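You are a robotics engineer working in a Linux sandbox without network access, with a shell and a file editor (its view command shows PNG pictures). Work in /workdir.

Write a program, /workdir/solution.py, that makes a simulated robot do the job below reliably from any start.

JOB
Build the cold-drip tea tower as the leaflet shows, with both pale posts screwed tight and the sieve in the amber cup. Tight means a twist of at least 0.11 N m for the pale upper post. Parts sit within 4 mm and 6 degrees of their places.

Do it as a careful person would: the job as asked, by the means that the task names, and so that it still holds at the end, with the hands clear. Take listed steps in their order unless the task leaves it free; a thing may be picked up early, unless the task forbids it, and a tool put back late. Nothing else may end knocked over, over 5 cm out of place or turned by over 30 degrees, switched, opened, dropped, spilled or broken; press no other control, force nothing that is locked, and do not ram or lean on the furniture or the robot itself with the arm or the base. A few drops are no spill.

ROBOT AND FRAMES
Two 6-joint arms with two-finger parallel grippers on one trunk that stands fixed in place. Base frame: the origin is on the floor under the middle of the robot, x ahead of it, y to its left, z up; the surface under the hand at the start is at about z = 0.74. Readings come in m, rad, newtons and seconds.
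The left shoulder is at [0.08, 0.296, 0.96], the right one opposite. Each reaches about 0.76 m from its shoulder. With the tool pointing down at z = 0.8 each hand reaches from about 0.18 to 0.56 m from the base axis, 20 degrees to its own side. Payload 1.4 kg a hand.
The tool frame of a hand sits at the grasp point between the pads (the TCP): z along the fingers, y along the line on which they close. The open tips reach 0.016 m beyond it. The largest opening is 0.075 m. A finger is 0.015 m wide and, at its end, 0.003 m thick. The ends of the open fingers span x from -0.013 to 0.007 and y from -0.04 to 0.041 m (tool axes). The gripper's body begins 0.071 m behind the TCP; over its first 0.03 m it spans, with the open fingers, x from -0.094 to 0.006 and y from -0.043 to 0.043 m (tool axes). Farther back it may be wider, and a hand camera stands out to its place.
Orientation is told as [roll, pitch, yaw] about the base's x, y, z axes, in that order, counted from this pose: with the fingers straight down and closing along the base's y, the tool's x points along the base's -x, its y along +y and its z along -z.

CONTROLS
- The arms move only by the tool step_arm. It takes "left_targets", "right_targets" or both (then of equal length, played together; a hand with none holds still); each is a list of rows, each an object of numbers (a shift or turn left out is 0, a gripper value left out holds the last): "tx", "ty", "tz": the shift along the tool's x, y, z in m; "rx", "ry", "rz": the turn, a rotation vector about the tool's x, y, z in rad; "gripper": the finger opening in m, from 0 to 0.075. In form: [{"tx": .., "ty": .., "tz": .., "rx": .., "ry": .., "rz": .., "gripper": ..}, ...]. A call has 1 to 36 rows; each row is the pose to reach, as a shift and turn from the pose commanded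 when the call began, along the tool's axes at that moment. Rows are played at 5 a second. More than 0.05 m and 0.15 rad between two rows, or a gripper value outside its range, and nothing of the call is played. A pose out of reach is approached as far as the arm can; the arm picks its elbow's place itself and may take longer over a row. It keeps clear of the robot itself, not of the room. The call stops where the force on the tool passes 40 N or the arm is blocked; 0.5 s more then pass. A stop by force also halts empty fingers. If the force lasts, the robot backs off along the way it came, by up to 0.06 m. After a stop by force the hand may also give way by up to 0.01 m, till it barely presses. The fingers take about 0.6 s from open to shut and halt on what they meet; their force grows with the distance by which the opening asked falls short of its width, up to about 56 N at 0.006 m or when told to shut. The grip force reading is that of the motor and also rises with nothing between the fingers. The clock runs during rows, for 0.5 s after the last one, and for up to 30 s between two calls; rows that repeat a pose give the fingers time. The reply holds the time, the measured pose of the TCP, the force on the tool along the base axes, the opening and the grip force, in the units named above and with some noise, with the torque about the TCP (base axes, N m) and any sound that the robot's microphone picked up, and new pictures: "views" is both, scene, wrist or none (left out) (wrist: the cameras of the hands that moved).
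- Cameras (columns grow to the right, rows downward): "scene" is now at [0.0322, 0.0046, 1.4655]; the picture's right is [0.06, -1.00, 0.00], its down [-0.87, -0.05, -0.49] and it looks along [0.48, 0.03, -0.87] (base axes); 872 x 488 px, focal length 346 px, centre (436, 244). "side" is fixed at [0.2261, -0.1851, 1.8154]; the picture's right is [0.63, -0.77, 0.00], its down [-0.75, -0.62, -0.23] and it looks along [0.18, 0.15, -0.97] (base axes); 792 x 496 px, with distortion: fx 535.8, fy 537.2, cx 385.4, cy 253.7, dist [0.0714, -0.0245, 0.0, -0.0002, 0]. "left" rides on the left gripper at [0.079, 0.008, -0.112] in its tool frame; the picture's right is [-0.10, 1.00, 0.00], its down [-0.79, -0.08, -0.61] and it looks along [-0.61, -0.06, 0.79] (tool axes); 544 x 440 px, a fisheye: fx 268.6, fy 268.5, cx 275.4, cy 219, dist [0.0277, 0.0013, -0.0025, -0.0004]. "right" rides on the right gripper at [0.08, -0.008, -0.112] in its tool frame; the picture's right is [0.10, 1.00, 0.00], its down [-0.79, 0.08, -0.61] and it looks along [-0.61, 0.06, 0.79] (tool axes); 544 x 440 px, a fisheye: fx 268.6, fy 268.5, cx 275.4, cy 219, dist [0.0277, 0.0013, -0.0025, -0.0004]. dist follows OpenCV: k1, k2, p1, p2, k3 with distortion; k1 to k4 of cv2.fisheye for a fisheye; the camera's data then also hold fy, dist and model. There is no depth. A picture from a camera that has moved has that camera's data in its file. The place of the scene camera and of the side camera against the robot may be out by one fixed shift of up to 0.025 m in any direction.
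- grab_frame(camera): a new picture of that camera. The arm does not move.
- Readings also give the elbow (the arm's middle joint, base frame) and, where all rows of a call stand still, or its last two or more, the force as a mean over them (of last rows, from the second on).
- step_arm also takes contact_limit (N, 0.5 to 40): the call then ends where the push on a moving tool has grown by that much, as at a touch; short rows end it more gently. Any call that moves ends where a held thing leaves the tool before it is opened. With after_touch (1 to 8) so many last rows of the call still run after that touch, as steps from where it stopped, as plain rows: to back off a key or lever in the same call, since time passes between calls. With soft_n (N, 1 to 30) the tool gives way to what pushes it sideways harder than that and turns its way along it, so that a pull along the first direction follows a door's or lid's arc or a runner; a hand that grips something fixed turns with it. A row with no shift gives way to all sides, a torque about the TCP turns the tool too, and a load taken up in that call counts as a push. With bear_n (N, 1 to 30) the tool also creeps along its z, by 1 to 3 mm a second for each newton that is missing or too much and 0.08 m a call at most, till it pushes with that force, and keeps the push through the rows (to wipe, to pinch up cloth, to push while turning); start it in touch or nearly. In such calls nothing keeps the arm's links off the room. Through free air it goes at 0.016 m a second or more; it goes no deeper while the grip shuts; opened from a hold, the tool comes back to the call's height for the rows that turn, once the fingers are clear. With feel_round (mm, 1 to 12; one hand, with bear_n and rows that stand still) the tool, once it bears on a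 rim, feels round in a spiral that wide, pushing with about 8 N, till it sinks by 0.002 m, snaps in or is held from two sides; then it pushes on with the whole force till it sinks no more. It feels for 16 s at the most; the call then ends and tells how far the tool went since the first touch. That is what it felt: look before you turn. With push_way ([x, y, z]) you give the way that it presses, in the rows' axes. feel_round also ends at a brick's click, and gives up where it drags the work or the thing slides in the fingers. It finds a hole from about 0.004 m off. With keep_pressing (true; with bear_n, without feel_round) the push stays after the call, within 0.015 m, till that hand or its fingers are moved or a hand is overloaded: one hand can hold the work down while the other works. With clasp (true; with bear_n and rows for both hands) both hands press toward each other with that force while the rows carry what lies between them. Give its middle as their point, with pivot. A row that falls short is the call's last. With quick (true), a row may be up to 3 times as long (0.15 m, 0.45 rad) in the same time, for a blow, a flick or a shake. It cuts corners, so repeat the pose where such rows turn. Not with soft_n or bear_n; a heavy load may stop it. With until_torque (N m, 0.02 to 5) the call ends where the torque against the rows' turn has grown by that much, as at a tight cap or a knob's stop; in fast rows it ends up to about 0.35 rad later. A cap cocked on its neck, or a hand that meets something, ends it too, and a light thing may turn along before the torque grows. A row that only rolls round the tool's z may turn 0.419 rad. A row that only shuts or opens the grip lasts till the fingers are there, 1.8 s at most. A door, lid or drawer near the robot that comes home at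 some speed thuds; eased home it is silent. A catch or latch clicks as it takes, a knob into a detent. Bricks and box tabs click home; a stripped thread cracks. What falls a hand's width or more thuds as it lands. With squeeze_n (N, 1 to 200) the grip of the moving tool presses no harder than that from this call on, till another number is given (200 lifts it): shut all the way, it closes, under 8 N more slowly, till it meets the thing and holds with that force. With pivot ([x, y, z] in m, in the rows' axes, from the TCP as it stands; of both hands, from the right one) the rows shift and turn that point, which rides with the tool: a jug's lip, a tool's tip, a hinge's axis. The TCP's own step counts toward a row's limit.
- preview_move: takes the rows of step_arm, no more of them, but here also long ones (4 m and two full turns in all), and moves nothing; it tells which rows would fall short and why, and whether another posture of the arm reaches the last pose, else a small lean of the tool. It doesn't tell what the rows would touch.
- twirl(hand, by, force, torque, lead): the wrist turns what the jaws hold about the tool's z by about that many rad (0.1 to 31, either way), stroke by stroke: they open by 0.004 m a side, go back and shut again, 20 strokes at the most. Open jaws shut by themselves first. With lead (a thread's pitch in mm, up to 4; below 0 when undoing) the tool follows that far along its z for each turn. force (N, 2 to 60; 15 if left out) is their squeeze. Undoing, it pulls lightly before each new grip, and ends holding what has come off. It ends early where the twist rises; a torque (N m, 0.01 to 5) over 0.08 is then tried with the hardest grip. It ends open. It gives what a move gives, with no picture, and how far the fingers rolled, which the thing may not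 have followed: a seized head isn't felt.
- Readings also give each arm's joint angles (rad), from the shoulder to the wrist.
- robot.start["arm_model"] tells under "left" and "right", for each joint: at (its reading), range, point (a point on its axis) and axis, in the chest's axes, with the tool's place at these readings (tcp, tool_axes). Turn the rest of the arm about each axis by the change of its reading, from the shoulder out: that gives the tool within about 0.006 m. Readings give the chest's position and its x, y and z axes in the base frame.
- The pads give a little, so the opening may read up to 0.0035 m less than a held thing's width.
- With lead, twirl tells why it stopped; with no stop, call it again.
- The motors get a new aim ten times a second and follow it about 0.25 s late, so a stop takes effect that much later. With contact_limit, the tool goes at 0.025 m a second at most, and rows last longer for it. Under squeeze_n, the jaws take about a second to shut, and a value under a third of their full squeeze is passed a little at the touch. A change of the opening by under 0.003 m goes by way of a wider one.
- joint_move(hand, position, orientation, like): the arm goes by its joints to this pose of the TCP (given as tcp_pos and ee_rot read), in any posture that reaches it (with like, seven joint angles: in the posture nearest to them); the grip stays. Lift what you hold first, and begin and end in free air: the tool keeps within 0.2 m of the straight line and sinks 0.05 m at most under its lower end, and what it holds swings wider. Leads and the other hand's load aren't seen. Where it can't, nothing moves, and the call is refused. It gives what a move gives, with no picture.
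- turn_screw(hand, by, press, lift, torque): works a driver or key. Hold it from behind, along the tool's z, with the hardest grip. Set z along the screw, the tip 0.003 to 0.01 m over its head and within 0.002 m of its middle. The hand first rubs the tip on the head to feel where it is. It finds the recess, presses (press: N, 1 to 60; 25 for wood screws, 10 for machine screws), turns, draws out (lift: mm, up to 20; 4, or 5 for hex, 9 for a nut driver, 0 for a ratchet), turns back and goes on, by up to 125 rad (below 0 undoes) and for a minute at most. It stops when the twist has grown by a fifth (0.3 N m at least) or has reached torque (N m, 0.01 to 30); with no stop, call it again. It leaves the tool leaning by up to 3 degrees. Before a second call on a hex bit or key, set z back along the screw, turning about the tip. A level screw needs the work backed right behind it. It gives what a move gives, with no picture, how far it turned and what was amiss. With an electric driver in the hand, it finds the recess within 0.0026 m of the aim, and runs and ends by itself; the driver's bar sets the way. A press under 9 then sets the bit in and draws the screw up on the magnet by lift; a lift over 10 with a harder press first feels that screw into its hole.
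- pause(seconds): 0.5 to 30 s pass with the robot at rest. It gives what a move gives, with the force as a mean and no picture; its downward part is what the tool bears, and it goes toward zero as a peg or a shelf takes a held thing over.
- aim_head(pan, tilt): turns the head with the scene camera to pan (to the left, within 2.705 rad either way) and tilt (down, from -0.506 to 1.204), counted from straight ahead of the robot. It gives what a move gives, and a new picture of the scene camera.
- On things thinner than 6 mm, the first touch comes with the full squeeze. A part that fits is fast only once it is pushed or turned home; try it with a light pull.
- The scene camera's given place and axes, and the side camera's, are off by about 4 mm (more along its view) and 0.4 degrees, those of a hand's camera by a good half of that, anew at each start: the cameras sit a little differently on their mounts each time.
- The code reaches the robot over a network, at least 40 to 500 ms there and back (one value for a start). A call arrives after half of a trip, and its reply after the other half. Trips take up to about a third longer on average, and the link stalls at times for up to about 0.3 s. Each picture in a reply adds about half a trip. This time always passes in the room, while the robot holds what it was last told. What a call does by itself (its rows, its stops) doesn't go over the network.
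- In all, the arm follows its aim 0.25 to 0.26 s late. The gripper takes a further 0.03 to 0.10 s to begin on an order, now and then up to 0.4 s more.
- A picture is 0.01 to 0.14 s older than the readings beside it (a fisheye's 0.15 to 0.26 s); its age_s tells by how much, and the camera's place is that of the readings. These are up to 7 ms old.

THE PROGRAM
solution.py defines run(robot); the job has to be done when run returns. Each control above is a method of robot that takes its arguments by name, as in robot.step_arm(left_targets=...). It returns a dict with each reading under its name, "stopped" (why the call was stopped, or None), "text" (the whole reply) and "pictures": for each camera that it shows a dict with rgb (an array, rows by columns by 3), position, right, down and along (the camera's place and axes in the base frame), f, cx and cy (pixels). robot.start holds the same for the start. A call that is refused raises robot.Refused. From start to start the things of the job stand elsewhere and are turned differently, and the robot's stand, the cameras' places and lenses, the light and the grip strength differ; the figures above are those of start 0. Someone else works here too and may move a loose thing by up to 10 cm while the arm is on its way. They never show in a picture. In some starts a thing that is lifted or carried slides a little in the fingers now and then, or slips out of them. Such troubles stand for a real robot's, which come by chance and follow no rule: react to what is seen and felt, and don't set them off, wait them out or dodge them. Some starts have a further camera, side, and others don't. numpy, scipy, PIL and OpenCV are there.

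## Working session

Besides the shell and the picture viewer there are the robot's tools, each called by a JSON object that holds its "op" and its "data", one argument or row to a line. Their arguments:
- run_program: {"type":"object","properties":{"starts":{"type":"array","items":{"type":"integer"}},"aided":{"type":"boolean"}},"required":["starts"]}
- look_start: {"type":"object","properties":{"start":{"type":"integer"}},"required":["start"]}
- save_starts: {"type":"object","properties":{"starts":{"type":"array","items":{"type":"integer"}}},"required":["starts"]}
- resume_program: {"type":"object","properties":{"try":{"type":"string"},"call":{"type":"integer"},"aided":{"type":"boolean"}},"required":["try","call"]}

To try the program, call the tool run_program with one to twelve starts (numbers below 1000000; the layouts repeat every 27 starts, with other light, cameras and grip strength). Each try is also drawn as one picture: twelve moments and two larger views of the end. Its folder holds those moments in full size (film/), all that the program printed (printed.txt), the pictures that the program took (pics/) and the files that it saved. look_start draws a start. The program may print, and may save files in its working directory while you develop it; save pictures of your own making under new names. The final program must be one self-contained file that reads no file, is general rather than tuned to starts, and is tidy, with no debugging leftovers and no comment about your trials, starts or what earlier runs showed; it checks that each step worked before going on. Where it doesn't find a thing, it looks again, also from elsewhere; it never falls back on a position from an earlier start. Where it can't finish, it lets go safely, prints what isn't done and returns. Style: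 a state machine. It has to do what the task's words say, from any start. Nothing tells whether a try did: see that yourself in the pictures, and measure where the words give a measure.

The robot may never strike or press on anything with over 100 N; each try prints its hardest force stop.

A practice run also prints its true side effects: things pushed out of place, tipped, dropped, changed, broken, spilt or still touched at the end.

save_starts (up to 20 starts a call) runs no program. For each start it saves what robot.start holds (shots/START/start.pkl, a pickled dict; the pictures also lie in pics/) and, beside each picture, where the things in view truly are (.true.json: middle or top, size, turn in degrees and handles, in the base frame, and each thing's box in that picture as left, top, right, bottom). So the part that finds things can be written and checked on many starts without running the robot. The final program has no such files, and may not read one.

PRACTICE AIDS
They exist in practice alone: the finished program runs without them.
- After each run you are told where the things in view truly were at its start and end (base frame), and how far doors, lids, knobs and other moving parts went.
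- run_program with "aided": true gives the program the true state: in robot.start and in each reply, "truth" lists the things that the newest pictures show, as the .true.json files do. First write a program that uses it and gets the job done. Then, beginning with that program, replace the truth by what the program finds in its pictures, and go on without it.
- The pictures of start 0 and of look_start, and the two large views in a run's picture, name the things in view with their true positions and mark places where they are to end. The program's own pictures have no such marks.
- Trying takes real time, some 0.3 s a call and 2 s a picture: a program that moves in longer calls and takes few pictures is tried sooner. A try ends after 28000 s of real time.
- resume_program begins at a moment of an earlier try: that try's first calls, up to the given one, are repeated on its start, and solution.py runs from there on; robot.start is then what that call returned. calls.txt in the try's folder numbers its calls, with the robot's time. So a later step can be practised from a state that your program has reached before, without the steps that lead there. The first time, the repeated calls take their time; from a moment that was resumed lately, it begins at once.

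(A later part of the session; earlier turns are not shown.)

```bash
cd /workdir; cat mod/b_parts.py; cat devkit.py; cat build.py; cat inject.json
```

```text
from b_shapes import *

# ---------------------------------------------------------------- the parts of the tower and what stands around

WAYS = 24
SPAN = 62
# Tilts of the tool, in degrees, for parts at the end of the arm's reach.
STRETCHED = (45, 52, 57, 61, 64, 70)


def grips(width, heights, depths=(0,), x=0, azimuths=(0,), tilts=range(0, 136, 15), cost=0.0):
    """Manners of gripping across an upright axis at x: the tool's pose, the width between the pads and a cost.

    The axis crosses the pads at the given height, and by the given depth beyond the grasp point.
    """
    return [(tool_pose((x * MM, 0, z * MM), azimuth * DEG, tilt * DEG, spin) @ shift(-depth * MM / 3, 0, -depth * MM),
             width * MM, cost)
            for z, depth, azimuth, tilt, spin in itertools.product(heights, depths, azimuths, tilts, (0, np.pi))
            if tilt or not spin]


def fingertips(width, heights, depth=10.5, tilts=(35, 45, 55, 65, 75, 90, 105, 120, 135)):
    """Manners of gripping that reach a part which lies fallen over on the table."""
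    return grips(width, heights, (depth,), tilts=tilts, cost=0.5)


def part(shape, manners, flats=WAYS, fold=WAYS, squeeze=25):
    """Makes a shape a part: it can be gripped from so many ways round, and fits its place in fold ways.

    A grasp costs the more, the farther it is from the part's axis and from pointing down along it.
    """
    rounds = turn(2, np.arange(WAYS) * 2 * np.pi / WAYS)
    poses, shape.widths, costs = map(np.array, zip(*manners))
    shape.grasps = rounds @ poses[:, None]
    shape.costs = (costs + 8 * norm(poses[:, :2, 3]) + 0.3 * (1 + poses[:, 2, 2]))[:, None]
    shape.fold, shape.squeeze = fold, squeeze
    shape.ways = np.arange(WAYS) % (WAYS // flats) == 0
    return shape


def make_plinth():
    shape = Shape("plinth", DARK, spacing=3).solid(0, 25, half=(85.5, 52.4)).solid(0, 5, half=(87, 54.5))
    shape.solid(25, 30, 32.3, hole=29.5)
    shape.lathe([(0, 5), (0, 25.1, 0.3), (-9, 25.1)], 4, (85.5, 52.4))
    shape.lathe([(-9, 0), (0, 0, 0), (0, 2)], 4, (86, 54.1))
    shape.lathe([(32.3, 28), (32.3, 29.8, 0), (29.5, 29.8)], tone=BRASS)
    shape.lathe([(31, 25.1), (32.3, 25.1, 0), (32.3, 27)], tone=BRASS)
    shape.lathe([(32.3, 29.9), (29.5, 29.9, 0), (29.5, 25)], tone=BRASS)
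    for x in (-SPAN, SPAN):
        shape.lathe([(9.5, 25.1), (7.5, 25.1, 0.5), (7.5, 9)], 4, at=(x, 0), tone=HOLLOW)
    return shape.paint("walnut", (-76, -45, -15, 15, 45, 76), (-43, -17, 17, 43), [25])


def make_beaker():
    shape = Shape("beaker", opaque=False, tilts=(0, 90), good_fit=0.45).solid(0, 58, 27.2, hole=25.2).solid(0, 3, 27.2)
    shape.lathe([(0, 0), (26.8, 0, 0.3), (27.2, 43.3, 0.8), (27.2, 51.3, 0.8), (27.2, 57.8, 0.3), (25.2, 57.8, 0.3),
                 (25.2, 3)])
    shape.paint("glass", (-14, 14), (-14, 14), (12, 28, 44))
    return part(shape, grips(54, (32, 44)) + grips(54, (44, 50), (8,), tilts=STRETCHED))


def make_cup():
    shape = Shape("amber cup", AMBER, False, tilts=(0, 90, 78)).solid(22, 60, 26.7, hole=23.9).solid(0, 24, 20.7)
    shape.lathe([(0, 0), (16.5, 0, 0), (20.7, 6, 0), (20.7, 21.8, 0), (26.7, 21.8, 0), (26.7, 49.7, 0.6),
                 (26.7, 55.8, 0.6), (26.7, 59.7, 0.4), (23.9, 59.7, 0.4), (23.9, 22)])
    shape.paint("amber", (-12, 12), (-12, 12), (12, 30, 48))
    return part(shape, grips(53, (38, 47)) + grips(53, (44, 52), (8,), tilts=STRETCHED))


def make_flask():
    shape = Shape("blue flask", BLUE, False, tilts=(0, 90, 70, 50, 30))
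    shape.solid(23.5, 72.6, 28.8, hole=25.8).solid(9.3, 26, 20.8).solid(0, 10, 4)
    shape.lathe([(0, 9.3), (17.2, 9.3, 0), (20.8, 13.6, 0), (20.8, 23.3, 0), (28.8, 23.3, 0), (28.8, 60.5, 0.6),
                 (28.8, 66.6, 0.6), (28.8, 72.5, 0.4), (25.8, 72.5, 0.4), (25.8, 24)])
    shape.paint("blue", (-13, 13), (-13, 13), (20, 40, 60))
    return part(shape, grips(57.5, (42, 54)) + grips(57.5, (52, 64), (8,), tilts=STRETCHED))


def make_lid():
    shape = Shape("lid", tilts=(0, 65, 142), good_fit=0.38).solid(0, 6.6, 25).solid(6.6, 11, 28.9).solid(11, 27.6, 9.3)
    shape.lathe([(0, 0), (24.5, 0, 0), (25, 6.6, 0), (28.9, 6.6, 0.5), (28.9, 10.7, 0.6), (9, 12.6, 0.6),
                 (9.4, 26.3, 0.3), (7.9, 27.5, 0), (0, 27.5)])
    shape.paint("maple", (-15, 0, 15), (-15, 0, 15), [10])
    by_knob = grips(18.5, (21, 23), (5, 8), tilts=(0, 15, 30, 45, 50, 54, 60, 75, 90))
    return part(shape, by_knob + fingertips(57.8, (9,), 5, (90, 97, 104, 111)))


def make_sieve():
    shape = Shape("sieve", tilts=(0, 109), good_fit=0.45).solid(0, 3.5, 22.7).solid(3.5, 34.3, 2.9).solid(34.3, 49.5, 7)
    shape.lathe([(0, 0), (22.6, 0, 0.5), (22.6, 3.5, 0.6), (2.9, 3.5, 0), (2.9, 34.3)])
    shape.lathe([(2.9, 34.3), (7, 34.3, 0), (7, 48.7, 0), (0, 48.7)], tone=DARK)
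    shape.paint("black", (-2, 2), (-2, 2), (39, 45)).paint("white", (-12, 12), (-12, 12), [2])
    return part(shape, grips(14, (43,), (3, 7)) + fingertips(14, (42,)) + fingertips(45.4, (2,)))


def make_dark_post():
    shape = Shape("dark post", DARK, tilts=(0, 90)).solid(0, 16, half=(7, 7))
    shape.solid(16, 96.3, 10.5).solid(96.3, 121, 3.8)
    shape.lathe([(0, 0), (7, 0, 0.2), (7, 16)], 4, ribs=0.2)
    shape.lathe([(7, 16), (10.5, 16, 0.2), (10.5, 96.3, 0.3), (0, 96.3)], 8, ribs=0.2)
    shape.lathe([(10.5, 96.3), (3.65, 96.3, 0.6), (3.65, 118.6, 0), (2.5, 120.3, 0), (0, 120.3)], tone=NEUTRAL)
    shape.paint("walnut", (-4, 4), (-4, 4), (28, 48, 68, 88))
    return part(shape, grips(21, (60, 80)) + fingertips(21, (26, 45, 64, 78, 89)), 8, 4, 40)


def make_pale_post():
    shape = Shape("pale post", tilts=(0, 90)).solid(0, 77.6, 10.6).solid(77.6, 94, 3.8)
    shape.lathe([(0, 0), (11, 0, 0.5), (11, 13.6, 0.8), (11, 14.6)], tone=BRASS)
    shape.lathe([(10.5, 13.6), (10.5, 77.5, 0.4), (0, 77.5)], 8, ribs=0.3)
    shape.lathe([(10.5, 77.5), (3.8, 77.5, 0.6), (3.8, 90.5, 0), (2.6, 93.1, 0), (0, 93.1)], tone=BRASS)
    shape.paint("maple", (-4, 4), (-4, 4), (24, 46, 68))
    return part(shape, grips(21, (42, 60)) + fingertips(21, (24, 40, 56, 70)), 8, WAYS, 40)


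def make_yoke():
    def off_bar(points):
        return (abs(points[:, 1]) > 12.4) | (abs(points[:, 0]) > SPAN)

    shape = Shape("yoke", DARK, good_fit=0.45).solid(0, 11.6, 29.9, hole=21.9)
    shape.lathe([(22, 0), (29.9, 0, 0.3), (29.9, 11.5, 0.3), (22, 11.5)], keep=off_bar)
    shape.lathe([(30, 11.5), (21.9, 11.5, 0.3), (21.9, 0, 0.3), (30, 0)])
    for k in (-1, 1):
        end = (k * SPAN, 0)
        shape.solid(0, 11.6, 14.4, hole=4.9, at=end).solid(0, 11.6, half=(14, 11.9), at=(k * 39, 0))
        shape.lathe([(5, 0), (14.4, 0, 0.3), (14.4, 11.5, 0.3), (5, 11.5)], at=end, keep=off_bar)
        shape.lathe([(14, 11.5), (4.9, 11.5, 0.6), (4.9, 0, 0.6), (14, 0)], at=end, tone=NEUTRAL)
        for y, (z, up) in itertools.product((-1, 1), ((0.3, -1), (11.2, 1))):
            shape.line((k * 29, y * 11.85, z), (k * 52, y * 11.85, z), ((0, y, 0), (0, 0, up)), crease=0.3)
    tilts = (0, 15, 30, 38, 45)
    manners = grips(59.5, (8.5, 10.5), (9,), 0, range(-50, 51, 10), tilts)
    manners += [m for x in (-SPAN, SPAN) for m in grips(28.7, (8.5, 10.5), (9,), x, range(-30, 31, 10), tilts)]
    manners += [m for x in (-48, 48) for m in grips(57, (8.5, 10.5), (9,), x, (80, 90, 100), (0, 15, 30, 45, 55))]
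    shape.paint("walnut", (-70, -52, -42, -32, 32, 42, 52, 70), (-7, 7), [9]).paint("walnut", (-9, 9), (-24, 24), [9])
    return part(shape, manners, 2, 2, 50)


def make_board():
    shape = Shape("board", WHITE, spacing=5).solid(0, 7.5, half=(135, 100))
    for k in (-1, 1):
        shape.solid(0, 10.6, half=(2, 99), at=(k * 132.2, 0)).solid(0, 10.6, half=(134, 2), at=(0, k * 97))
    shape.paint("white", (-122, -60, 0, 60, 122), (-87, -30, 30, 87), [8])
    return shape.lathe([(-9, 0), (0, 0, 0), (0, 10.6, 0), (-4, 10.6)], 4, (134.2, 99.1))


def make_rack():
    shape = Shape("rack", spacing=3).solid(8, 26, half=(49.7, 17.8), at=(-65, 65))
    return shape.lathe([(0, 8), (0, 25.7, 1), (-9, 25.7)], 4, (49.7, 17.8), (-65, 65))


def make_stand():
    shape = Shape("stand").solid(8, 19.5, 22.1, hole=8.8, at=(87.5, 47.2))
    return shape.lathe([(22.1, 8), (22.1, 19.1, 1), (8.8, 19.1, 1), (8.8, 8)], at=(87.5, 47.2))


def make_leaflet(top=53):
    shape = Shape("leaflet", opaque=False, spacing=8)
    for k in range(8):
        front = -96 + (top + 96) * k / 8
        shape.solid(33 * k, 33 * (k + 1), half=(210, (96 - front) / 2), at=(0, (96 + front) / 2))
    corners = np.array([(-210, -96, 4), (210, -96, 4), (210, top, 265), (-210, top, 265)])
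    face = unit((0, -261, top + 96))
    for a, b in zip(corners, np.roll(corners, -1, 0)):
        out = unit(np.cross(b - a, face))
        shape.line(a, b, (0.02 * out + face, 0.02 * out - face), tone=WHITE)
    for colour, xs, z in (("walnut", (118, 132, 180, 194), 22), ("walnut", (118, 132, 180, 194), 50),
                          ("white", (-200, -112, -8, 95), 15), ("white", (-200, -112, -8, 95, 200), 110),
                          ("white", (130, 165, 200), 250)):
        shape.paint(colour, xs, [-96 + (top + 96) * z / 265], [z])
    return shape


PLINTH, BEAKER, CUP, FLASK, LID, SIEVE = make_plinth(), make_beaker(), make_cup(), make_flask(), make_lid(), make_sieve()
DARK_POST, PALE_POST, YOKE = make_dark_post(), make_pale_post(), make_yoke()
BOARD, RACK, STAND, LEAFLET = make_board(), make_rack(), make_stand(), make_leaflet()
GLASS, FIXTURES = (BEAKER, CUP, FLASK), (BOARD, RACK, STAND)

# A step puts a part at a pose in the frame of the plinth or of parts of earlier steps, which it enters that deep.
Step = collections.namedtuple("Step", "name shape on at entry")
STEPS = [Step(name, shape, on, shift(x * MM, 0, z * MM), entry * MM) for name, shape, on, x, z, entry in (
    ("beaker", BEAKER, ("plinth",), 0, 26, 5),
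    ("first dark post", DARK_POST, ("plinth",), SPAN, 9.5, 16.5),
    ("second dark post", DARK_POST, ("plinth",), -SPAN, 9.5, 16.5),
    ("lower yoke", YOKE, ("first dark post", "second dark post"), 0, 96.3, 25),
    ("first pale post", PALE_POST, ("first dark post",), 0, 113.5, 8),
    ("second pale post", PALE_POST, ("second dark post",), 0, 113.5, 8),
    ("amber cup", CUP, ("lower yoke",), 0, -10, 22),
    ("sieve", SIEVE, ("amber cup",), 0, 26.3, 34),
    ("upper yoke", YOKE, ("first pale post", "second pale post"), 0, 77.6, 16),
    ("blue flask", FLASK, ("upper yoke",), 0, -11.5, 23),
    ("lid", LID, ("blue flask",), 0, 66, 7),
)]
SCREWED_DOWN = 108.4 * MM
# logging, overlays and checkpoints for development runs
from devrun import *
import h_states,b_parts,b_shapes,d_vision,io,traceback,resource
from h_states import *
SH={id(v):k for m in (b_shapes,b_parts,h_states) for k,v in vars(m).items() if isinstance(v,Shape)}
class Lite:
    """robot proxy: counts calls, notes true moves"""
    def __init__(s,robot): s.robot=robot; s.start=robot.start; s.Refused=robot.Refused; s.n=0; s.t=0; s.seen={}; s.truth=[]; s.note(robot.start)
    def note(s,r):
        s.t=r.get('time_s',s.t); T=r.get('truth') or []
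        job=STATE.get('job')
        for t in (T.get('things',[]) if isinstance(T,dict) else T):
            c=np.array(t['centre']); old=s.seen.setdefault(t['name'],[]); s.truth.append((s.n,t['name'],c,t.get('tilt'),t.get('yaw')))
            d=min([norm(c-o) for o in old],default=1)
            if d>.004:
                old.append(c); twins=2 if t['name'] in('dark lower post','pale upper post','wooden yoke') else 1
                inhand=job and any(h.gap<.066 and norm(h.world()[:3,3]-c)<.11 for h in job.hands)
                tower=job and job.built['plinth'].known() and KIND.get(t['name']) is not PLINTH and norm((job.built['plinth'].world()[:3,3]-c)[:2])<.075 and c[2]>.78
                if len(old)>twins and not inhand and not tower: log('TRUTH',t['name'],c,'off',d*1e3,'tilt',t.get('tilt'),'yaw',t.get('yaw'))
    def __getattr__(s,name):
        def f(**kw):
            s.n+=1; r=getattr(s.robot,name)(**kw); s.note(r)
            if r.get('stopped') or r.get('heard') : log('stop',name,r.get('stopped'),r.get('heard'))
            for k in r:
                if k not in KEYS: KEYS.add(k); s.n>12 and log('KEY',k,r[k])
            return r
        return f
KEYS=set(); BACKTURN=(56,)
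class P(pickle.Pickler):
    def persistent_id(s,o): return SH.get(id(o)) if isinstance(o,Shape) else ('robot' if isinstance(o,Lite) else None)
def checkpoint(job):
    r,v=job.arms.reply,job.views; job.arms.reply={k:x for k,x in r.items() if k not in('pictures','truth')}; job.views=[]
    os.makedirs('ck',exist_ok=True); P(open(f"ck/{STATE['rec'].n}.pkl",'wb')).dump(job); job.arms.reply,job.views=r,v
def restore(path,rec):
    class U(pickle.Unpickler):
        def persistent_load(s,k): return rec if k=='robot' else getattr(h_states,k)
    return U(open('/workdir/runs/'+path,'rb')).load()
STATE=dict(rec=None,n=0,fits={})
def fmt(w):
    if isinstance(w,np.ndarray) and w.shape==(6,): return '[%s mm %s deg]'%(' '.join('%.1f'%x for x in w[:3]/MM),' '.join('%.1f'%x for x in w[3:]/DEG))
    if isinstance(w,np.ndarray) and w.shape==(3,): return '[%.3f %.3f %.3f]'%tuple(w)
    if isinstance(w,(float,np.floating)): return '%.3g'%w
    if isinstance(w,(list,tuple)): return '('+' '.join(map(fmt,w))+')'
    return str(w)[:130]
def log(*w):
    r=STATE['rec']
    if r is None: return
    if w[0]=='fits': return report(*w[1:])
    open('log.txt','a').write(f"c{r.n} p{STATE['n']} t{r.t:.0f} "+' '.join(fmt(x) for x in w if x is not None)+'\n')
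    if w[0]=='STATE': checkpoint(STATE['job'])
    if w[0]=='TROUBLE' and 'Trouble' not in w[1]: open('log.txt','a').write(traceback.format_exc())
def draw(views,fits):
    os.makedirs('ov',exist_ok=True)
    for v in views:
        F=[(t,f) for (t,w),f in fits.items() if w is v]; STATE['n']+=1
        im=overlay(v,[f for _,f in F],2,label=f"p{STATE['n']} {v.camera.name} "+' '.join(f'{t.name[:5]}{f.quality:.2f}' for t,f in F[::-1]))
        cv2.imwrite(f"ov/{STATE['n']}.jpg",im[...,::-1],[1,85])
_observe,_search=Scene.observe,Skills.search
def observe(self,views,things,covers=None):
    fits=_observe(self,views,things,covers); who=sys._getframe(1).f_code.co_name
    if who=='judge' and len(views)==3: STATE['views']=views
    return fits
def report(views,fits):
    if not hasattr(views[0],'rgb'): return
    draw(views,fits); low=[(t.name,v.camera.name[0],f.quality,f.share) for (t,v),f in fits.items() if f.quality<t.shape.good_fit-.06 and f.share>.5 and t.shape.marks]
    if low: log('low',*low)
def search(self):
    STATE['views']=None; _search(self); V=STATE['views']
    if V:
        b=self.scene.belief; keep=b.mean,b.cov; draw(V,_observe(self.scene,V,self.scene.placed())); b.mean,b.cov=keep
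    log('doubted',[t.name for t in self.doubted],'cpu',time.process_time())
def instrument(robot):
    rec=Lite(robot); STATE['rec']=rec; Scene.observe=observe; Skills.search=search
    for m in list(sys.modules.values()):
        if getattr(m,'__file__','') and '/mod' in (m.__file__ or '') and hasattr(m,'Trouble' if 0 else 'log') and hasattr(m,'TABLE'): m.log=log
    return rec
def backturn(self,post,dark):
    _tighten(self,post,dark); arms=self.arms
    for limit in (.12,.17,.23,.3):
        rating,hand,grasp,angle=stroke_plan(self.scene,post); gap=opening(.021); axis=upright(post.world()); A=45*DEG
        sweep=axis@turn(2,-np.linspace(A,0,16))@grasp
        self.go(hand,[sweep[0]@shift(z=-BACK_OFF),*sweep[::3]],gap); self.look([hand],[dark,post]); y0=between(dark.world(),post.world())
        sweep=shift(*(post.world()-axis)[:3,3])@sweep; arms.line(hand,sweep[0])
        stopped=arms.follow(hand,hand.joints(sweep[1:]),0,True,until_torque=limit,squeeze_n=25)
        log('BACK',limit,lean(grasp@pose(DOWN,np.zeros(3)))/DEG,'turned',heading(hand.world()@inv(sweep[0]))/DEG,arms.reply[hand.side+'_ft_torque'][2],stopped and stopped[:60])
        arms.grip(hand,gap); arms.line(hand,hand.world()@shift(z=-BACK_OFF)); post.loosen(spread(.5,.5,.5,8)); self.look([hand],[dark,post]); log('BACK yaw',y0,between(dark.world(),post.world()))
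        if not stopped: break
    _tighten(self,post,dark)
_tighten=Skills.tighten
_play,_place=Arms.play,Skills.place
INJ=dict(done=set(),rng=None)
def dropping_play(self,hand,commands,gap=None,**o):
    job=STATE['job']; name=job.todo and job.todo[0].name
    if hand.held and name in INJ['drop'] and name not in INJ['done'] and len(commands)>9 and not o and sys._getframe(2).f_code.co_name=='try_travel':
        C=np.array(commands); ok=np.flatnonzero((norm((C[:,:3,3]-job.built['plinth'].world()[:3,3])[:,:2])>.13)&(np.arange(len(C))>3)&(np.arange(len(C))<len(C)-3))
        INJ['done'].add(name)
        if len(ok):
            k=INJ['rng'].choice(ok); g=min(hand.gap+.006,.075)
            if k>33: _play(self,hand,list(C[:k-20])); C=C[k-20:]; k=20
            rows=[dict(zip(ROW_KEYS,map(float,r))) for r in between(hand.command,C[:k+3])]
            for r in rows[k-1:]: r['gripper']=g
            self.call('step_arm',**{hand.side+'_targets':rows}); hand.command=C[k+2]; log('INJECT drop',name,C[k,:3,3])
            return _play(self,hand,[hand.command],0)
    return _play(self,hand,commands,gap,**o)
def shifting_place(self,hand,step):
    if step.name in INJ['plinth'] and ('p',step.name) not in INJ['done']:
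        INJ['done'].add(('p',step.name)); p=self.built['plinth']; a=INJ['rng'].uniform(0,6.28); d=INJ['rng'].uniform(.01,.08)
        p.base=shift(d*np.cos(a),d*np.sin(a))@p.base@turn(2,INJ['rng'].normal(0,.1)); log('INJECT plinth',d)
    return _place(self,hand,step)
def run(robot):
    if 'truth' in robot.start and os.path.exists('/workdir/inject.json'):
        INJ.update(json.load(open('/workdir/inject.json')),rng=np.random.default_rng(start_no())); Arms.play=dropping_play; Skills.place=shifting_place
        if INJ['noscrew']: Skills.tighten=lambda *a:0
    if start_no() in BACKTURN: Skills.tighten=backturn
    job=STATE['job']=Job(instrument(robot)); job.run(); pickle.dump(STATE['rec'].truth,open('truth.pkl','wb')); log('END cpu',time.process_time(),'rss',resource.getrusage(0).ru_maxrss>>10)
# concatenates mod/*.py into one tidy file: python3 build.py [out]
import ast,sys,re
MODS='a_geometry b_shapes b_parts c_belief d_vision d_search e_plan f_motion g_skills h_states'.split()
HEAD='''"""Builds the cold-drip tea tower with both arms.

The program knows the shapes of the parts. It finds them in the pictures by colour and outline, and keeps one joint
estimate of all things, cameras and arm errors, which every new picture corrects. One hand carries a part while the
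other watches from the side. The state machine is the class Job at the end of the file.
"""
'''
def strip(src):
    tree=ast.parse(src); lines=src.split('\n'); drop=set()
    for n in ast.walk(tree):
        dev=(isinstance(n,ast.ImportFrom) and n.module in MODS or isinstance(n,ast.FunctionDef) and n.name=='log'
             or isinstance(n,ast.Expr) and isinstance(n.value,ast.Call) and getattr(n.value.func,'id','')=='log')
        if dev: drop|=set(range(n.lineno-1,n.end_lineno))
    return '\n'.join(l for i,l in enumerate(lines) if i not in drop and not l.endswith('# dev')).strip('\n')
text=HEAD+'\n\n\n'.join(strip(open(f'mod/{m}.py').read()) for m in MODS)+'\n'
text=re.sub(r'\n{4,}','\n\n\n',text)
tree=ast.parse(text)
# names that are stored but never loaded
for f in ast.walk(tree):
    if isinstance(f,ast.FunctionDef):
        st={n.id for n in ast.walk(f) if isinstance(n,ast.Name) and isinstance(n.ctx,ast.Store)}|{a.arg for a in f.args.args}
        ld={n.id for n in ast.walk(f) if isinstance(n,ast.Name) and isinstance(n.ctx,ast.Load)}
        if st-ld-{'_','self'}: print('unused in',f.name,st-ld-{'_','self'})
words=re.findall(r'\w+',text)
for n in ast.walk(tree):
    names=[n.name] if isinstance(n,(ast.FunctionDef,ast.ClassDef)) else [n.attr] if isinstance(n,ast.Attribute) and isinstance(n.ctx,ast.Store) else [n.id] if isinstance(n,ast.Name) and isinstance(n.ctx,ast.Store) and n.id.isupper() else []
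    for w in names:
        if words.count(w)<2: print('used once:',w)
print('long lines',[i+1 for i,l in enumerate(text.split('\n')) if len(l)>120],'lines',text.count('\n'))
open(sys.argv[1] if len(sys.argv)>1 else 'built.py','w').write(text)
{"drop": ["beaker", "first dark post", "second dark post", "lower yoke", "first pale post", "second pale post", "amber cup", "sieve", "upper yoke", "blue flask", "lid"], "plinth": ["beaker"], "noscrew": true}
```

```bash
cd /workdir; cat mod/d_vision.py; cat mod/b_shapes.py
```

```text
from c_belief import *

# ---------------------------------------------------------------- matching shapes to pictures


class View:
    """A picture with the camera that took it."""

    def __init__(self, picture, camera):
        self.camera, self.rgb = camera, picture["rgb"]
        self.focal = np.array([picture["f"], picture.get("fy", picture["f"])])
        self.centre = np.array([picture["cx"], picture["cy"]])
        self.fisheye = picture["dist"] if picture.get("model") == "fisheye" else None
        self.image = cv2.GaussianBlur(self.rgb.astype(np.float32), (0, 0), 0.6)
        lit = cv2.morphologyEx((self.rgb.max(2) > 12).astype(np.uint8), cv2.MORPH_CLOSE, np.ones((9, 9)))
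        self.valid = cv2.erode(lit, np.ones((7, 7)), borderValue=0)

    def pixels(self, points):
        """Where points, given in the camera's frame, show in the picture."""
        if self.fisheye is None:
            return points[..., :2] / np.maximum(points[..., 2:], 1e-3) * self.focal + self.centre
        r = norm(points[..., :2]) + 1e-12
        angle = np.minimum(np.arctan2(r, points[..., 2]), 1.6)
        bent = angle * np.polyval([*self.fisheye[::-1], 1], angle * angle)
        return points[..., :2] * (bent / r)[..., None] * self.focal + self.centre

    def sample(self, image, pixels, how=cv2.INTER_LINEAR):
        if not pixels.size:
            return np.zeros(pixels.shape[:-1] + image.shape[2:])
        grid = np.clip(pixels, -9, 9999).reshape(len(pixels), -1, 2).astype(np.float32)
        return cv2.remap(image, grid, None, how).reshape(pixels.shape[:-1] + image.shape[2:])

    def shows(self, pixels):
        return self.sample(self.valid, pixels, cv2.INTER_NEAREST) > 0

    def evidence(self, low, high, tone=None):
        """How much each pixel of a window looks like an edge.

        There is one map for each of eight directions, then sixteen more for outlines of a tone, if one is given.
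        """
        window = self.image[low[1]:high[1], low[0]:high[0]]
        level = 8 * (cv2.blur(window.mean(2), (5, 5))[..., None] + 30)
        across, down = (cv2.Sobel(window, cv2.CV_32F, k, 1 - k) / level for k in (1, 0))
        ways = [(np.cos(angle), np.sin(angle)) for angle in np.arange(8, dtype=np.float32) * np.float32(np.pi / 8)]
        size = np.array([norm(c * across + s * down) for c, s in ways])
        size = np.maximum(size - np.roll(size, 4, 0), 0)
        maps = list(size / (size + 0.04))
        if tone is not None:
            agrees = [np.sign((c * across + s * down) @ tone.astype(np.float32)) for c, s in ways]
            maps += [m * (0.7 + k * a) for k in (0.3, -0.3) for m, a in zip(maps[:8], agrees)]
        return np.array([cv2.GaussianBlur(m, (0, 0), 1.0) - 0.6 * cv2.blur(m, (13, 13)) for m in maps])


def blocked(shape, T, points, eye, margin):
    """Which lines of sight from an eye to points pass through a shape at pose T."""
    points, eye = apply(inv(T), points), apply(inv(T), eye[None])
    way, length = unit(eye - points) + 1e-9, norm(eye - points)
    a, b = (shape.low - 2 * MM - points) / way, (shape.high + 2 * MM - points) / way
    near, far = np.maximum(np.minimum(a, b).max(1), 2 * MM), np.minimum(np.maximum(a, b).min(1), length)
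    hit = near < far
    if hit.any():
        steps = np.linspace(near[hit], far[hit], int(min(60, (far - near).max() / (2 * MM) + 2)), axis=1)
        clear = shape.distance(points[hit, None] + steps[..., None] * way[hit, None])
        hit[hit] = (clear < np.minimum(margin, 0.1 * steps - 0.8 * MM)).any(1)
    return hit


def hidden(points, eye, screens, balls):
    """Which points an eye can't see behind screens (shape, pose, margin) or spheres (centres, radii)."""
    centres, radii = balls
    outside = norm(centres - eye) > radii + 0.02
    centres, radii = centres[outside] - eye, radii[outside]
    way = unit(points - eye)
    depth = np.clip(way @ centres.T, 0, norm(points - eye)[:, None])
    out = (norm(depth[..., None] * way[:, None] - centres) < radii).any(1)
    for shape, T, margin in screens:
        if not out.all():
            out[~out] = blocked(shape, T, points[~out], eye, margin)
    return out


class Match:
    """A shape's edges laid over a view; finds the small move of the shape that fits them best.

    A move is a shift and a turn about the shape's origin, in the room's axes, relative to the camera.
    """

    def __init__(self, view, shape, T, screens, balls):
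        self.view, self.camera = view, view.camera.world()
        eye = self.camera[:3, 3]
        rows = shape.edges(apply(inv(T), eye[None])[0])
        apart = shape.spacing * MM * view.focal[0] / norm(apply(T, shape.middle[None])[0] - eye)
        rows = rows[::max(1, int(2.5 / apart))]
        points = apply(T, rows[:, :3])
        seen = view.shows(view.pixels(apply(inv(self.camera), points)))
        own = [(shape, T, -0.4 * MM)] if shape.opaque else []
        seen[seen] = ~hidden(points[seen], eye, own + screens, balls)
        self.rows, self.share = rows[seen], rows[seen, 12].sum() / (rows[:, 12].sum() + 1e-9)
        self.weight, self.tone, self.outline = self.rows[:, 12], self.rows[:, 9:12], self.rows[:, 13]
        self.usable = self.weight.sum() > 8
        self.start = T

    def layout(self, move):
        """Pixels, outward normals and the pixels' derivatives by a further move."""
        T = nudge(self.start, move)
        to_camera = inv(self.camera)
        points = apply(to_camera @ T, self.rows[:, :3])
        pixels = self.view.pixels(points)
        slope = (self.view.pixels(points[:, None] + 1e-5 * to_camera[:3, :3].T) - pixels[:, None]) / 1e-5
        slope = np.swapaxes(slope, 1, 2)
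        lever, tangent, outward = (self.rows[:, k:k + 3] @ T[:3, :3].T for k in (0, 3, 6))
        normal = unit((slope @ tangent[..., None])[:, ::-1, 0] * [-1, 1])
        normal *= np.where(((slope @ outward[..., None])[..., 0] * normal).sum(1) < 0, -1, 1)[:, None]
        return pixels, normal, np.concatenate([slope, np.cross(lever[:, None], slope)], 2)

    def search(self, cov, count=3):
        """The most promising moves within a covariance, by sampling."""
        pixels, normal, J = self.layout(np.zeros(6))
        across = (normal[..., None] * J).sum(1)
        stiffness = across.T @ across / len(across)
        extent = np.sqrt(np.abs(np.linalg.eigvals(cov @ stiffness)))
        if extent.max() < 0.6:
            return [np.zeros(6)]
        pick = RANDOM.permutation(len(pixels))[:110]
        pixels, normal, J, weight = pixels[pick], normal[pick], J[pick], self.weight[pick]
        border = 3.5 * np.sqrt(((J @ cov) * J).sum(2).max()) + 8
        low = np.maximum(pixels.min(0) - border, 0).astype(int)
        high = np.minimum(pixels.max(0) + border, self.view.valid.shape[::-1]).astype(int)
        tone = unit(self.tone.sum(0))
        maps = self.view.evidence(low, high, tone)
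        layer = np.round(np.arctan2(normal[:, 1], normal[:, 0]) / (np.pi / 8)).astype(int) % 16
        layer = np.where(self.tone[pick] @ tone < 0.7, layer % 8, layer + 8)
        precision = np.linalg.inv(cov)

        def score(moves):
            at = (moves @ J.reshape(-1, 6).T).reshape(len(moves), -1, 2) + (pixels - low + 0.5)
            at = np.clip(at.astype(int), 0, high - low - 1)
            fit = maps[layer, at[..., 1], at[..., 0]] @ weight / weight.sum()
            return 120 * fit - 0.5 * ((moves @ precision) * moves).sum(1)

        def draw(cov, n):
            return RANDOM.standard_normal((n, 6)) @ np.linalg.cholesky(cov).T

        moves = draw(1.7 * cov, int(np.clip(25 * np.prod(1 + extent / 1.2), 300, 15000)))
        for step in (1.5, 1.0, 0.6, 0.4):
            best = moves[np.argsort(-score(moves))[:60]]
            jitter = np.linalg.inv(2 * precision + stiffness / step ** 2)
            moves = np.vstack([best, np.repeat(best, 10, 0) + draw(jitter, 600)])
        moves, chosen = moves[np.argsort(-score(moves))[:200]], []
        while len(moves) and len(chosen) < count:
            chosen.append(moves[0])
            moves = moves[(((moves - moves[0]) @ stiffness) * (moves - moves[0])).sum(1) > 1.5 ** 2]
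        return chosen

    def offsets(self, pixels, normal, reach):
        """How far along each normal the picture's edge lies, and how clear it is."""
        steps = np.arange(-reach - 1.5, reach + 1.6, 0.5)
        sideways = np.array([-1.0, 0.0, 1.0])[:, None] * normal[:, None, None, ::-1] * [-1, 1]
        grid = pixels[:, None, None] + steps[:, None, None] * normal[:, None, None] + sideways
        profile = self.view.sample(self.view.image, grid).mean(2)
        slope = profile[:, 2:] - profile[:, :-2]
        size = norm(slope)
        clear = size / (profile[:, 1:-1].mean(2) + 30)
        clear = np.clip((clear - 0.012) / (clear + 0.04), 0, 1)
        clear *= np.where((slope * self.tone[:, None]).sum(2) < 0, 0.5, 1)
        peak = (size[:, 1:-1] >= size[:, :-2]) & (size[:, 1:-1] > size[:, 2:])
        merit = peak * clear[:, 1:-1] * np.exp(-0.5 * (steps[2:-2] / (0.7 * reach)) ** 2)
        i, k = np.arange(len(pixels)), merit.argmax(1) + 1
        a, b, c = size[i, k - 1], size[i, k], size[i, k + 1]
        offset = steps[k + 1] + np.clip(0.25 * (a - c) / np.minimum(a - 2 * b + c, -1e-6), -0.5, 0.5)
        return offset, clear[i, k] * (merit.max(1) > 0)

    def refine(self, move, cov):
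        """Settles a move on the edges; gives it with its information, its gradient and the share that fits."""
        precision = np.linalg.inv(cov)
        for reach, scale in ((3.0, 1.6), (2.0, 1.0), (1.5, 0.7), (1.5, 0.6)):
            pixels, normal, J = self.layout(move)
            offset, clear = self.offsets(pixels, normal, reach)
            J = np.c_[(normal[..., None] * J).sum(1), self.outline]
            step = np.zeros(7)
            for _ in range(3):
                fits = 1 / (1 + ((offset - J @ step) / scale) ** 2) ** 2
                w = self.weight * clear * fits / 0.35 ** 2 / (1 + self.weight.sum() / 60)
                H, g = J.T @ (w[:, None] * J), J.T @ (w * offset)
                H[6, 6] += 1 / 0.25 ** 2
                step = np.linalg.solve(H + np.pad(precision, (0, 1)), g - np.r_[precision @ move, 0])
            move = move + step[:6]
        g = g[:6] - H[:6, 6] * g[6] / H[6, 6]
        H = H[:6, :6] - np.outer(H[:6, 6], H[:6, 6]) / H[6, 6]
        found = np.minimum(2 * clear, 1) * np.exp(-0.5 * ((offset - J @ step) / 0.6) ** 2)
        return Fit(move, H, g + H @ (move - step[:6]), found @ self.weight / self.weight.sum(),
                   move @ precision @ move, self.share, pixels, found)

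    def best(self, cov):
        cov = cov + 1e-12 * np.eye(6)
        fits = [self.refine(move, cov) for move in [np.zeros(6)] + self.search(cov)]
        return max(fits, key=lambda fit: 80 * fit.quality - 0.5 * fit.surprise)


Fit = collections.namedtuple("Fit", "move information pull quality surprise share pixels found")


class Scene:
    """The things, hands and cameras of the room, kept in line with the pictures."""

    def __init__(self, start):
        self.belief = Belief()
        self.hands = {side: Hand(self.belief, side, start) for side in SIDE}
        self.head = Body(self.belief, "scene").put(picture_pose(start["pictures"]["scene"]), spread(14, 14, 0.5, 0.5))
        self.things, self.wall, self.slack = [], 0.66, 0.0

    def other(self, hand):
        return next(h for h in self.hands.values() if h is not hand)

    def add(self, name, shape):
        self.things.append(Body(self.belief, name, shape))
        return self.things[-1]

    def placed(self):
        return [thing for thing in self.things if thing.known()]

    def covers(self, but=None, hands=None):
        """What can hide a thing: screens (shape, pose, margin) and spheres. Only the sieve is sought through glass."""
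        glass, hands = () if but and but.shape is SIEVE else GLASS, hands or self.hands.values()
        screens = [(t.shape, t.world(), 0.5 * MM) for t in self.placed()
                   if t is not but and (t.shape.opaque or t.shape in glass)]
        screens += [(PLATE, np.eye(4), 0.0)] + [screen for hand in hands for screen in hand.screens(hand.world())]
        balls = [hand.balls(hand.true_q()) for hand in hands]
        return screens, [np.concatenate(part) for part in zip(*balls)]

    def find_mount(self, hand, view):
        """Corrects where a hand's camera sits by the outlines of its open fingers."""
        for pad, T in zip(hand.pads, hand.finger_poses(hand.world())):
            pad.put(T, spread(0.1, 0.1, 0, 0), hand)
        return self.observe([view], hand.pads, ([], (np.zeros((0, 3)), np.zeros(0))))

    def observe(self, views, things, covers=None):
        """Corrects the belief by these things' edges in these views; gives the fit of each pair in sight."""
        belief = self.belief
        mean, cov = belief.mean.copy(), belief.cov.copy()
        factors, fits = {}, {}
        for _, thing, view in itertools.product(range(2), things, views):
            T = thing.world()
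            match = Match(view, thing.shape, T, *(covers or self.covers(thing)))
            if not match.usable:
                continue
            A = adjoint(np.eye(3), -T[:3, 3]) @ (thing.motion() - view.camera.motion())
            fit = fits[thing, view] = match.best(A @ belief.cov @ A.T * (4 if (thing, view) in factors else 1))
            factors.pop((thing, view), None)
            if fit.quality > thing.shape.good_fit:
                information = A.T @ fit.information @ A
                factors[thing, view] = information, A.T @ fit.pull + information @ (belief.mean - mean)
            information = sum((f[0] for f in factors.values()), np.zeros_like(cov))
            posterior = np.linalg.solve(np.eye(len(mean)) + cov @ information, cov)
            belief.cov = (posterior + posterior.T) / 2
            belief.mean = mean + belief.cov @ sum((f[1] for f in factors.values()), np.zeros_like(mean))
        return fits
from a_geometry import *

# ---------------------------------------------------------------- the shapes of things

# How red, green and blue usually change from the inside of an outline to its outside.
NEUTRAL, DARK, HOLLOW = (0, 0, 0), (1, 1, 1), (-1, -1, -1)
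BLUE, AMBER, BRASS, WHITE = (1, 0, -0.3), (-0.2, 0.6, 0.8), (-0.5, -0.6, 0.7), (0, -0.3, -1)
# Colours against the table's, as logarithms of brightness, red to green and blue to green; then their tolerances.
COLOURS = {
    "walnut": (-0.65, 0.05, 0.21, 0.5, 0.09, 0.1),
    "maple": (-0.1, 0.0, 0.02, 0.4, 0.06, 0.08),
    "amber": (-0.8, 0.42, -0.3, 0.45, 0.2, 0.25),
    "blue": (-0.4, -0.57, 0.72, 0.4, 0.17, 0.2),
    "glass": (0.1, -0.22, 0.28, 0.25, 0.1, 0.11),
    "white": (0.45, -0.25, 0.39, 0.25, 0.06, 0.07),
    "black": (-0.8, -0.22, 0.37, 0.45, 0.1, 0.12),
}


class Shape:
    """A rigid body as solids (for clearance and hiding) and edges (for matching), all in mm."""

    def __init__(self, name, tone=NEUTRAL, opaque=True, spacing=2.0, tilts=(0,), good_fit=0.5):
        """tilts lists how the body may lean at rest, in degrees; good_fit is the share of its edges that must show."""
        self.name, self.tone, self.opaque, self.spacing, self.good_fit = name, tone, opaque, spacing, good_fit
        self.tilts, self.fold = np.array(tilts) * DEG, 1
        self.solids = np.zeros((0, 8))
        self.curves = np.zeros((0, 17))
        self.walls, self.marks = [], []

    def paint(self, colour, xs, ys, zs):
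        """Adds a grid of points that show in a colour; the last colour is that of the outline."""
        self.marks.append((colour, np.array(list(itertools.product(xs, ys, zs))) * MM))
        return self

    def solid(self, z0, z1, r=0.0, hole=None, half=(0, 0), at=(0, 0)):
        """Adds an upright prism: a rectangle widened by r, with a round hole if given."""
        row = [*at, (z0 + z1) / 2, *half, (z1 - z0) / 2, r, hole or -1e3]
        self.solids = np.vstack([self.solids, np.array(row) * MM])
        centre, reach = self.solids[:, :3], self.solids[:, 3:6] + self.solids[:, 6:7] * [1, 1, 0]
        self.low, self.high = (centre - reach).min(0), (centre + reach).max(0)
        self.middle, self.radius = (self.low + self.high) / 2, norm(self.high - self.low) / 2
        return self

    def curve(self, points, along, faces, outline=1.0, crease=0.0, tone=None, keep=None):
        """Adds an edge between two faces, with its weights as an outline and as a crease."""
        columns = [points * MM, along, *faces, unit(self.tone if tone is None else tone), [outline, crease]]
        rows = np.hstack([np.broadcast_to(c, (len(points), np.shape(c)[-1])) for c in columns])
        self.curves = np.vstack([self.curves, rows if keep is None else rows[keep(points)]])

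    def line(self, a, b, faces, **looks):
        a, b = np.array(a, float), np.array(b, float)
        n = max(2, int(norm(b - a) / self.spacing))
        self.curve(a + (np.arange(n)[:, None] + 0.5) / n * (b - a), unit(b - a), faces, **looks)

    def lathe(self, profile, sides=0, half=(0, 0), at=(0, 0), ribs=0.0, **looks):
        """Adds the edges of a profile of (radius, height, crease weight), swept round or with flat sides.

        The profile has the material on its left; its first and last corner get no edge of their own.
        """
        corners = np.array([c[:2] for c in profile], float)
        steps = unit(np.diff(corners, axis=0))
        normals = np.c_[steps[:, 1], -steps[:, 0]]
        centre = np.array([*at, 0.0])

        def outward(angle, radial=1.0, up=0.0):
            return np.stack(np.broadcast_arrays(radial * np.cos(angle), radial * np.sin(angle), up), -1)

        def corner(k, r, z):
            angle = (k + 0.5) * 2 * np.pi / sides
            return centre + outward(angle, r / np.cos(np.pi / sides), z) + np.sign(outward(angle)) * [*half, 0]

        for i in range(1, len(profile) - 1):
            r, z, crease = profile[i]
            convex = steps[i - 1, 0] * steps[i, 1] >= steps[i - 1, 1] * steps[i, 0]
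            weights = dict(looks, outline=float(convex), crease=crease)
            for k in range(sides):
                faces = [outward(k * 2 * np.pi / sides, *n) for n in normals[i - 1:i + 1]]
                self.line(corner(k - 1, r, z), corner(k, r, z), faces, **weights)
            if not sides:
                angle = np.linspace(0, 2 * np.pi, max(12, int(2 * np.pi * r / self.spacing)), endpoint=False)
                faces = [outward(angle, *n) for n in normals[i - 1:i + 1]]
                self.curve(centre + outward(angle, r, z), outward(angle + np.pi / 2), faces, **weights)
        for a, b, n in zip(corners, corners[1:], normals):
            if n[0] < 0.3 or b[1] - a[1] < 2.5:
                continue
            for k in range(sides):
                faces = [outward(j * 2 * np.pi / sides, *n) for j in (k, k + 1)]
                self.line(corner(k, *a), corner(k, *b), faces, crease=ribs, **looks)
            if not sides:
                self.walls.append((centre * MM, a * MM, b * MM, unit(looks.get("tone", self.tone))))
        return self

    def distance(self, points):
        """The signed distance of points (in the shape's frame) from its solids."""
        x, y, z = points[..., 0], points[..., 1], points[..., 2]
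        least = np.full(x.shape, np.inf)
        for cx, cy, cz, hx, hy, hz, r, hole in self.solids:
            dx, dy, dz = abs(x - cx) - hx, abs(y - cy) - hy, abs(z - cz) - hz
            flat = np.hypot(np.maximum(dx, 0), np.maximum(dy, 0)) + np.minimum(np.maximum(dx, dy), 0) - r
            if hole > 0:
                flat = np.maximum(flat, hole - np.hypot(x - cx, y - cy))
            least = np.minimum(least, np.hypot(np.maximum(flat, 0), np.maximum(dz, 0))
                               + np.minimum(np.maximum(flat, dz), 0))
        return least

    def spheres(self):
        """Spheres (centre and radius) that stand in for the shape while it is carried."""
        axes = [np.arange(a + 2 * MM, b, 2 * MM) for a, b in zip(self.low, self.high)]
        points = np.stack(np.meshgrid(*axes), -1).reshape(-1, 3)
        depth = -self.distance(points)
        points, depth, balls = points[depth > 0], depth[depth > 0], []
        while len(points):
            k = depth.argmax()
            balls.append((*points[k], depth[k] + MM))
            far = norm(points - points[k]) > depth[k] + 8 * MM
            points, depth = points[far], depth[far]
        return np.array(balls)

    def edges(self, eye):
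        """The edge points that face an eye: rows of point, tangent, outward way, tone, weight, is outline."""
        c = self.curves
        sight = unit(eye - c[:, :3])
        first, second = (c[:, 6:9] * sight).sum(1), (c[:, 9:12] * sight).sum(1)
        outline = first * second <= 0
        weight = np.where(outline, c[:, 15], c[:, 16] * np.where(first > 0, 1.0, 0.0 if self.opaque else 0.5))
        weight = weight * (abs((c[:, 3:6] * sight).sum(1)) < 0.97)
        rows = [np.c_[c[:, :6], c[:, 6:9] + c[:, 9:12], c[:, 12:15] * outline[:, None], weight, outline]]
        for centre, a, b, tone in self.walls:
            offset = eye - centre
            touch = (a[0] + (b[0] - a[0]) / (b[1] - a[1]) * (eye[2] - a[1])) / (norm(offset[:2]) + 1e-9)
            if abs(touch) < 0.97:
                n = max(2, int(norm(b - a) / (self.spacing * MM)))
                r, z = (a + (np.arange(n)[:, None] + 0.5) / n * (b - a)).T
                for angle in np.arctan2(offset[1], offset[0]) + np.arccos(touch) * np.array([-1, 1]):
                    out = np.array([np.cos(angle), np.sin(angle), 0])
                    rest = np.r_[unit((b[0] - a[0]) * out + (b[1] - a[1]) * UP), out, tone, 1.0, 1.0]
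                    rows.append(np.c_[centre + r[:, None] * out + z[:, None] * UP, np.tile(rest, (n, 1))])
        rows = np.vstack(rows)
        return rows[rows[:, 12] > 0]


class Finger(Shape):
    """A finger in the tool's axes, with its pad at y = 0 and its back toward +y."""

    ALONG = np.array([-71, -55, -40, -20, -13, 0, 14.5]) * MM
    REAR = np.array([-94, -90, -61, -35, -27, -15, -4]) * MM
    BACK = np.array([24, 24, 18, 9.6, 6.7, 4.4, 2.2]) * MM
    FRONT = 0.0075

    def __init__(self):
        super().__init__("finger", DARK, opaque=False)
        self.solid(-71, 15, half=(51, 12.5), at=(-43.5, 12))
        self.line((7.5, 21.3, -48), (7.5, 6.7, -13), ((1, 0, 0), (-1, 0.01, 0)))
        self.line((7.5, 6.7, -13), (7.5, 2.3, 12), ((1, 0, 0), (-1, 0.01, 0)))
        self.line((7.5, 0.6, 13.3), (7.5, 1.5, 13.3), ((1, 0, 0), (0, 0, 1)), outline=2.0)
        self.line((-34.5, 0.9, -20), (-14.5, -0.8, 0), ((0, -1, 0), (0, 0.99, 0)))
        self.line((-14.5, -0.8, 0), (-5, -0.5, 12), ((0, -1, 0), (0, 0.99, 0)))

    def distance(self, points):
        x, y, z = points[..., 0], points[..., 1], points[..., 2]
        return np.max([x - self.FRONT, 0.7 * (np.interp(z, self.ALONG, self.REAR) - x), -y,
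                       y - np.interp(z, self.ALONG, self.BACK), z - self.ALONG[-1], self.ALONG[0] - z], 0)

    def spheres(self):
        balls = []
        for z in np.array([13.5, 9, 4, -2, -9, -17, -26, -37, -49, -61]) * MM:
            r = max(np.interp(z, self.ALONG, self.BACK) / 2, 2 * MM)
            front, rear = self.FRONT - r, np.interp(z, self.ALONG, self.REAR) + r
            balls += [(x, r, z, r) for x in np.linspace(rear, front, int((front - rear) / (r + 5 * MM)) + 2)]
        return np.array(balls)


FINGER = Finger()
PALM = Shape("palm").solid(-101, -69, half=(51, 44), at=(-43, 0))
# Spheres on the arm, by the index of the frame that carries them (6 is the tool).
ARM_BALLS = {
    1: [(0, 0, z, 48) for z in (130, 200, 264)],
    2: [(x, 0, 60, 44) for x in (0, 60, 120, 180, 245)],
    3: [(0, 0, -35, 38), (0, 0, -74, 38), (55, 0, -74, 38)],
    6: [(x, y, -84, 17) for x in (-78, -55, -32, -9) for y in (-30, 0, 30)]
       + [(-44, 0, -108, 33), (-44, 0, -136, 33), (5, 0, -112, 10), (28, 0, -112, 10), (52, 0, -112, 10)],
}
CAMERA_BALL = (86, 8, -120, 26)
PLATE = Shape("robot").solid(775, 896, half=(133, 423), at=(30, 0)).solid(0, 893, half=(100, 200))
PLATE.solid(893, 1500, 35, at=(-50, 0)).solid(893, 975, 52, at=(60, 300)).solid(893, 975, 52, at=(60, -300))
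```

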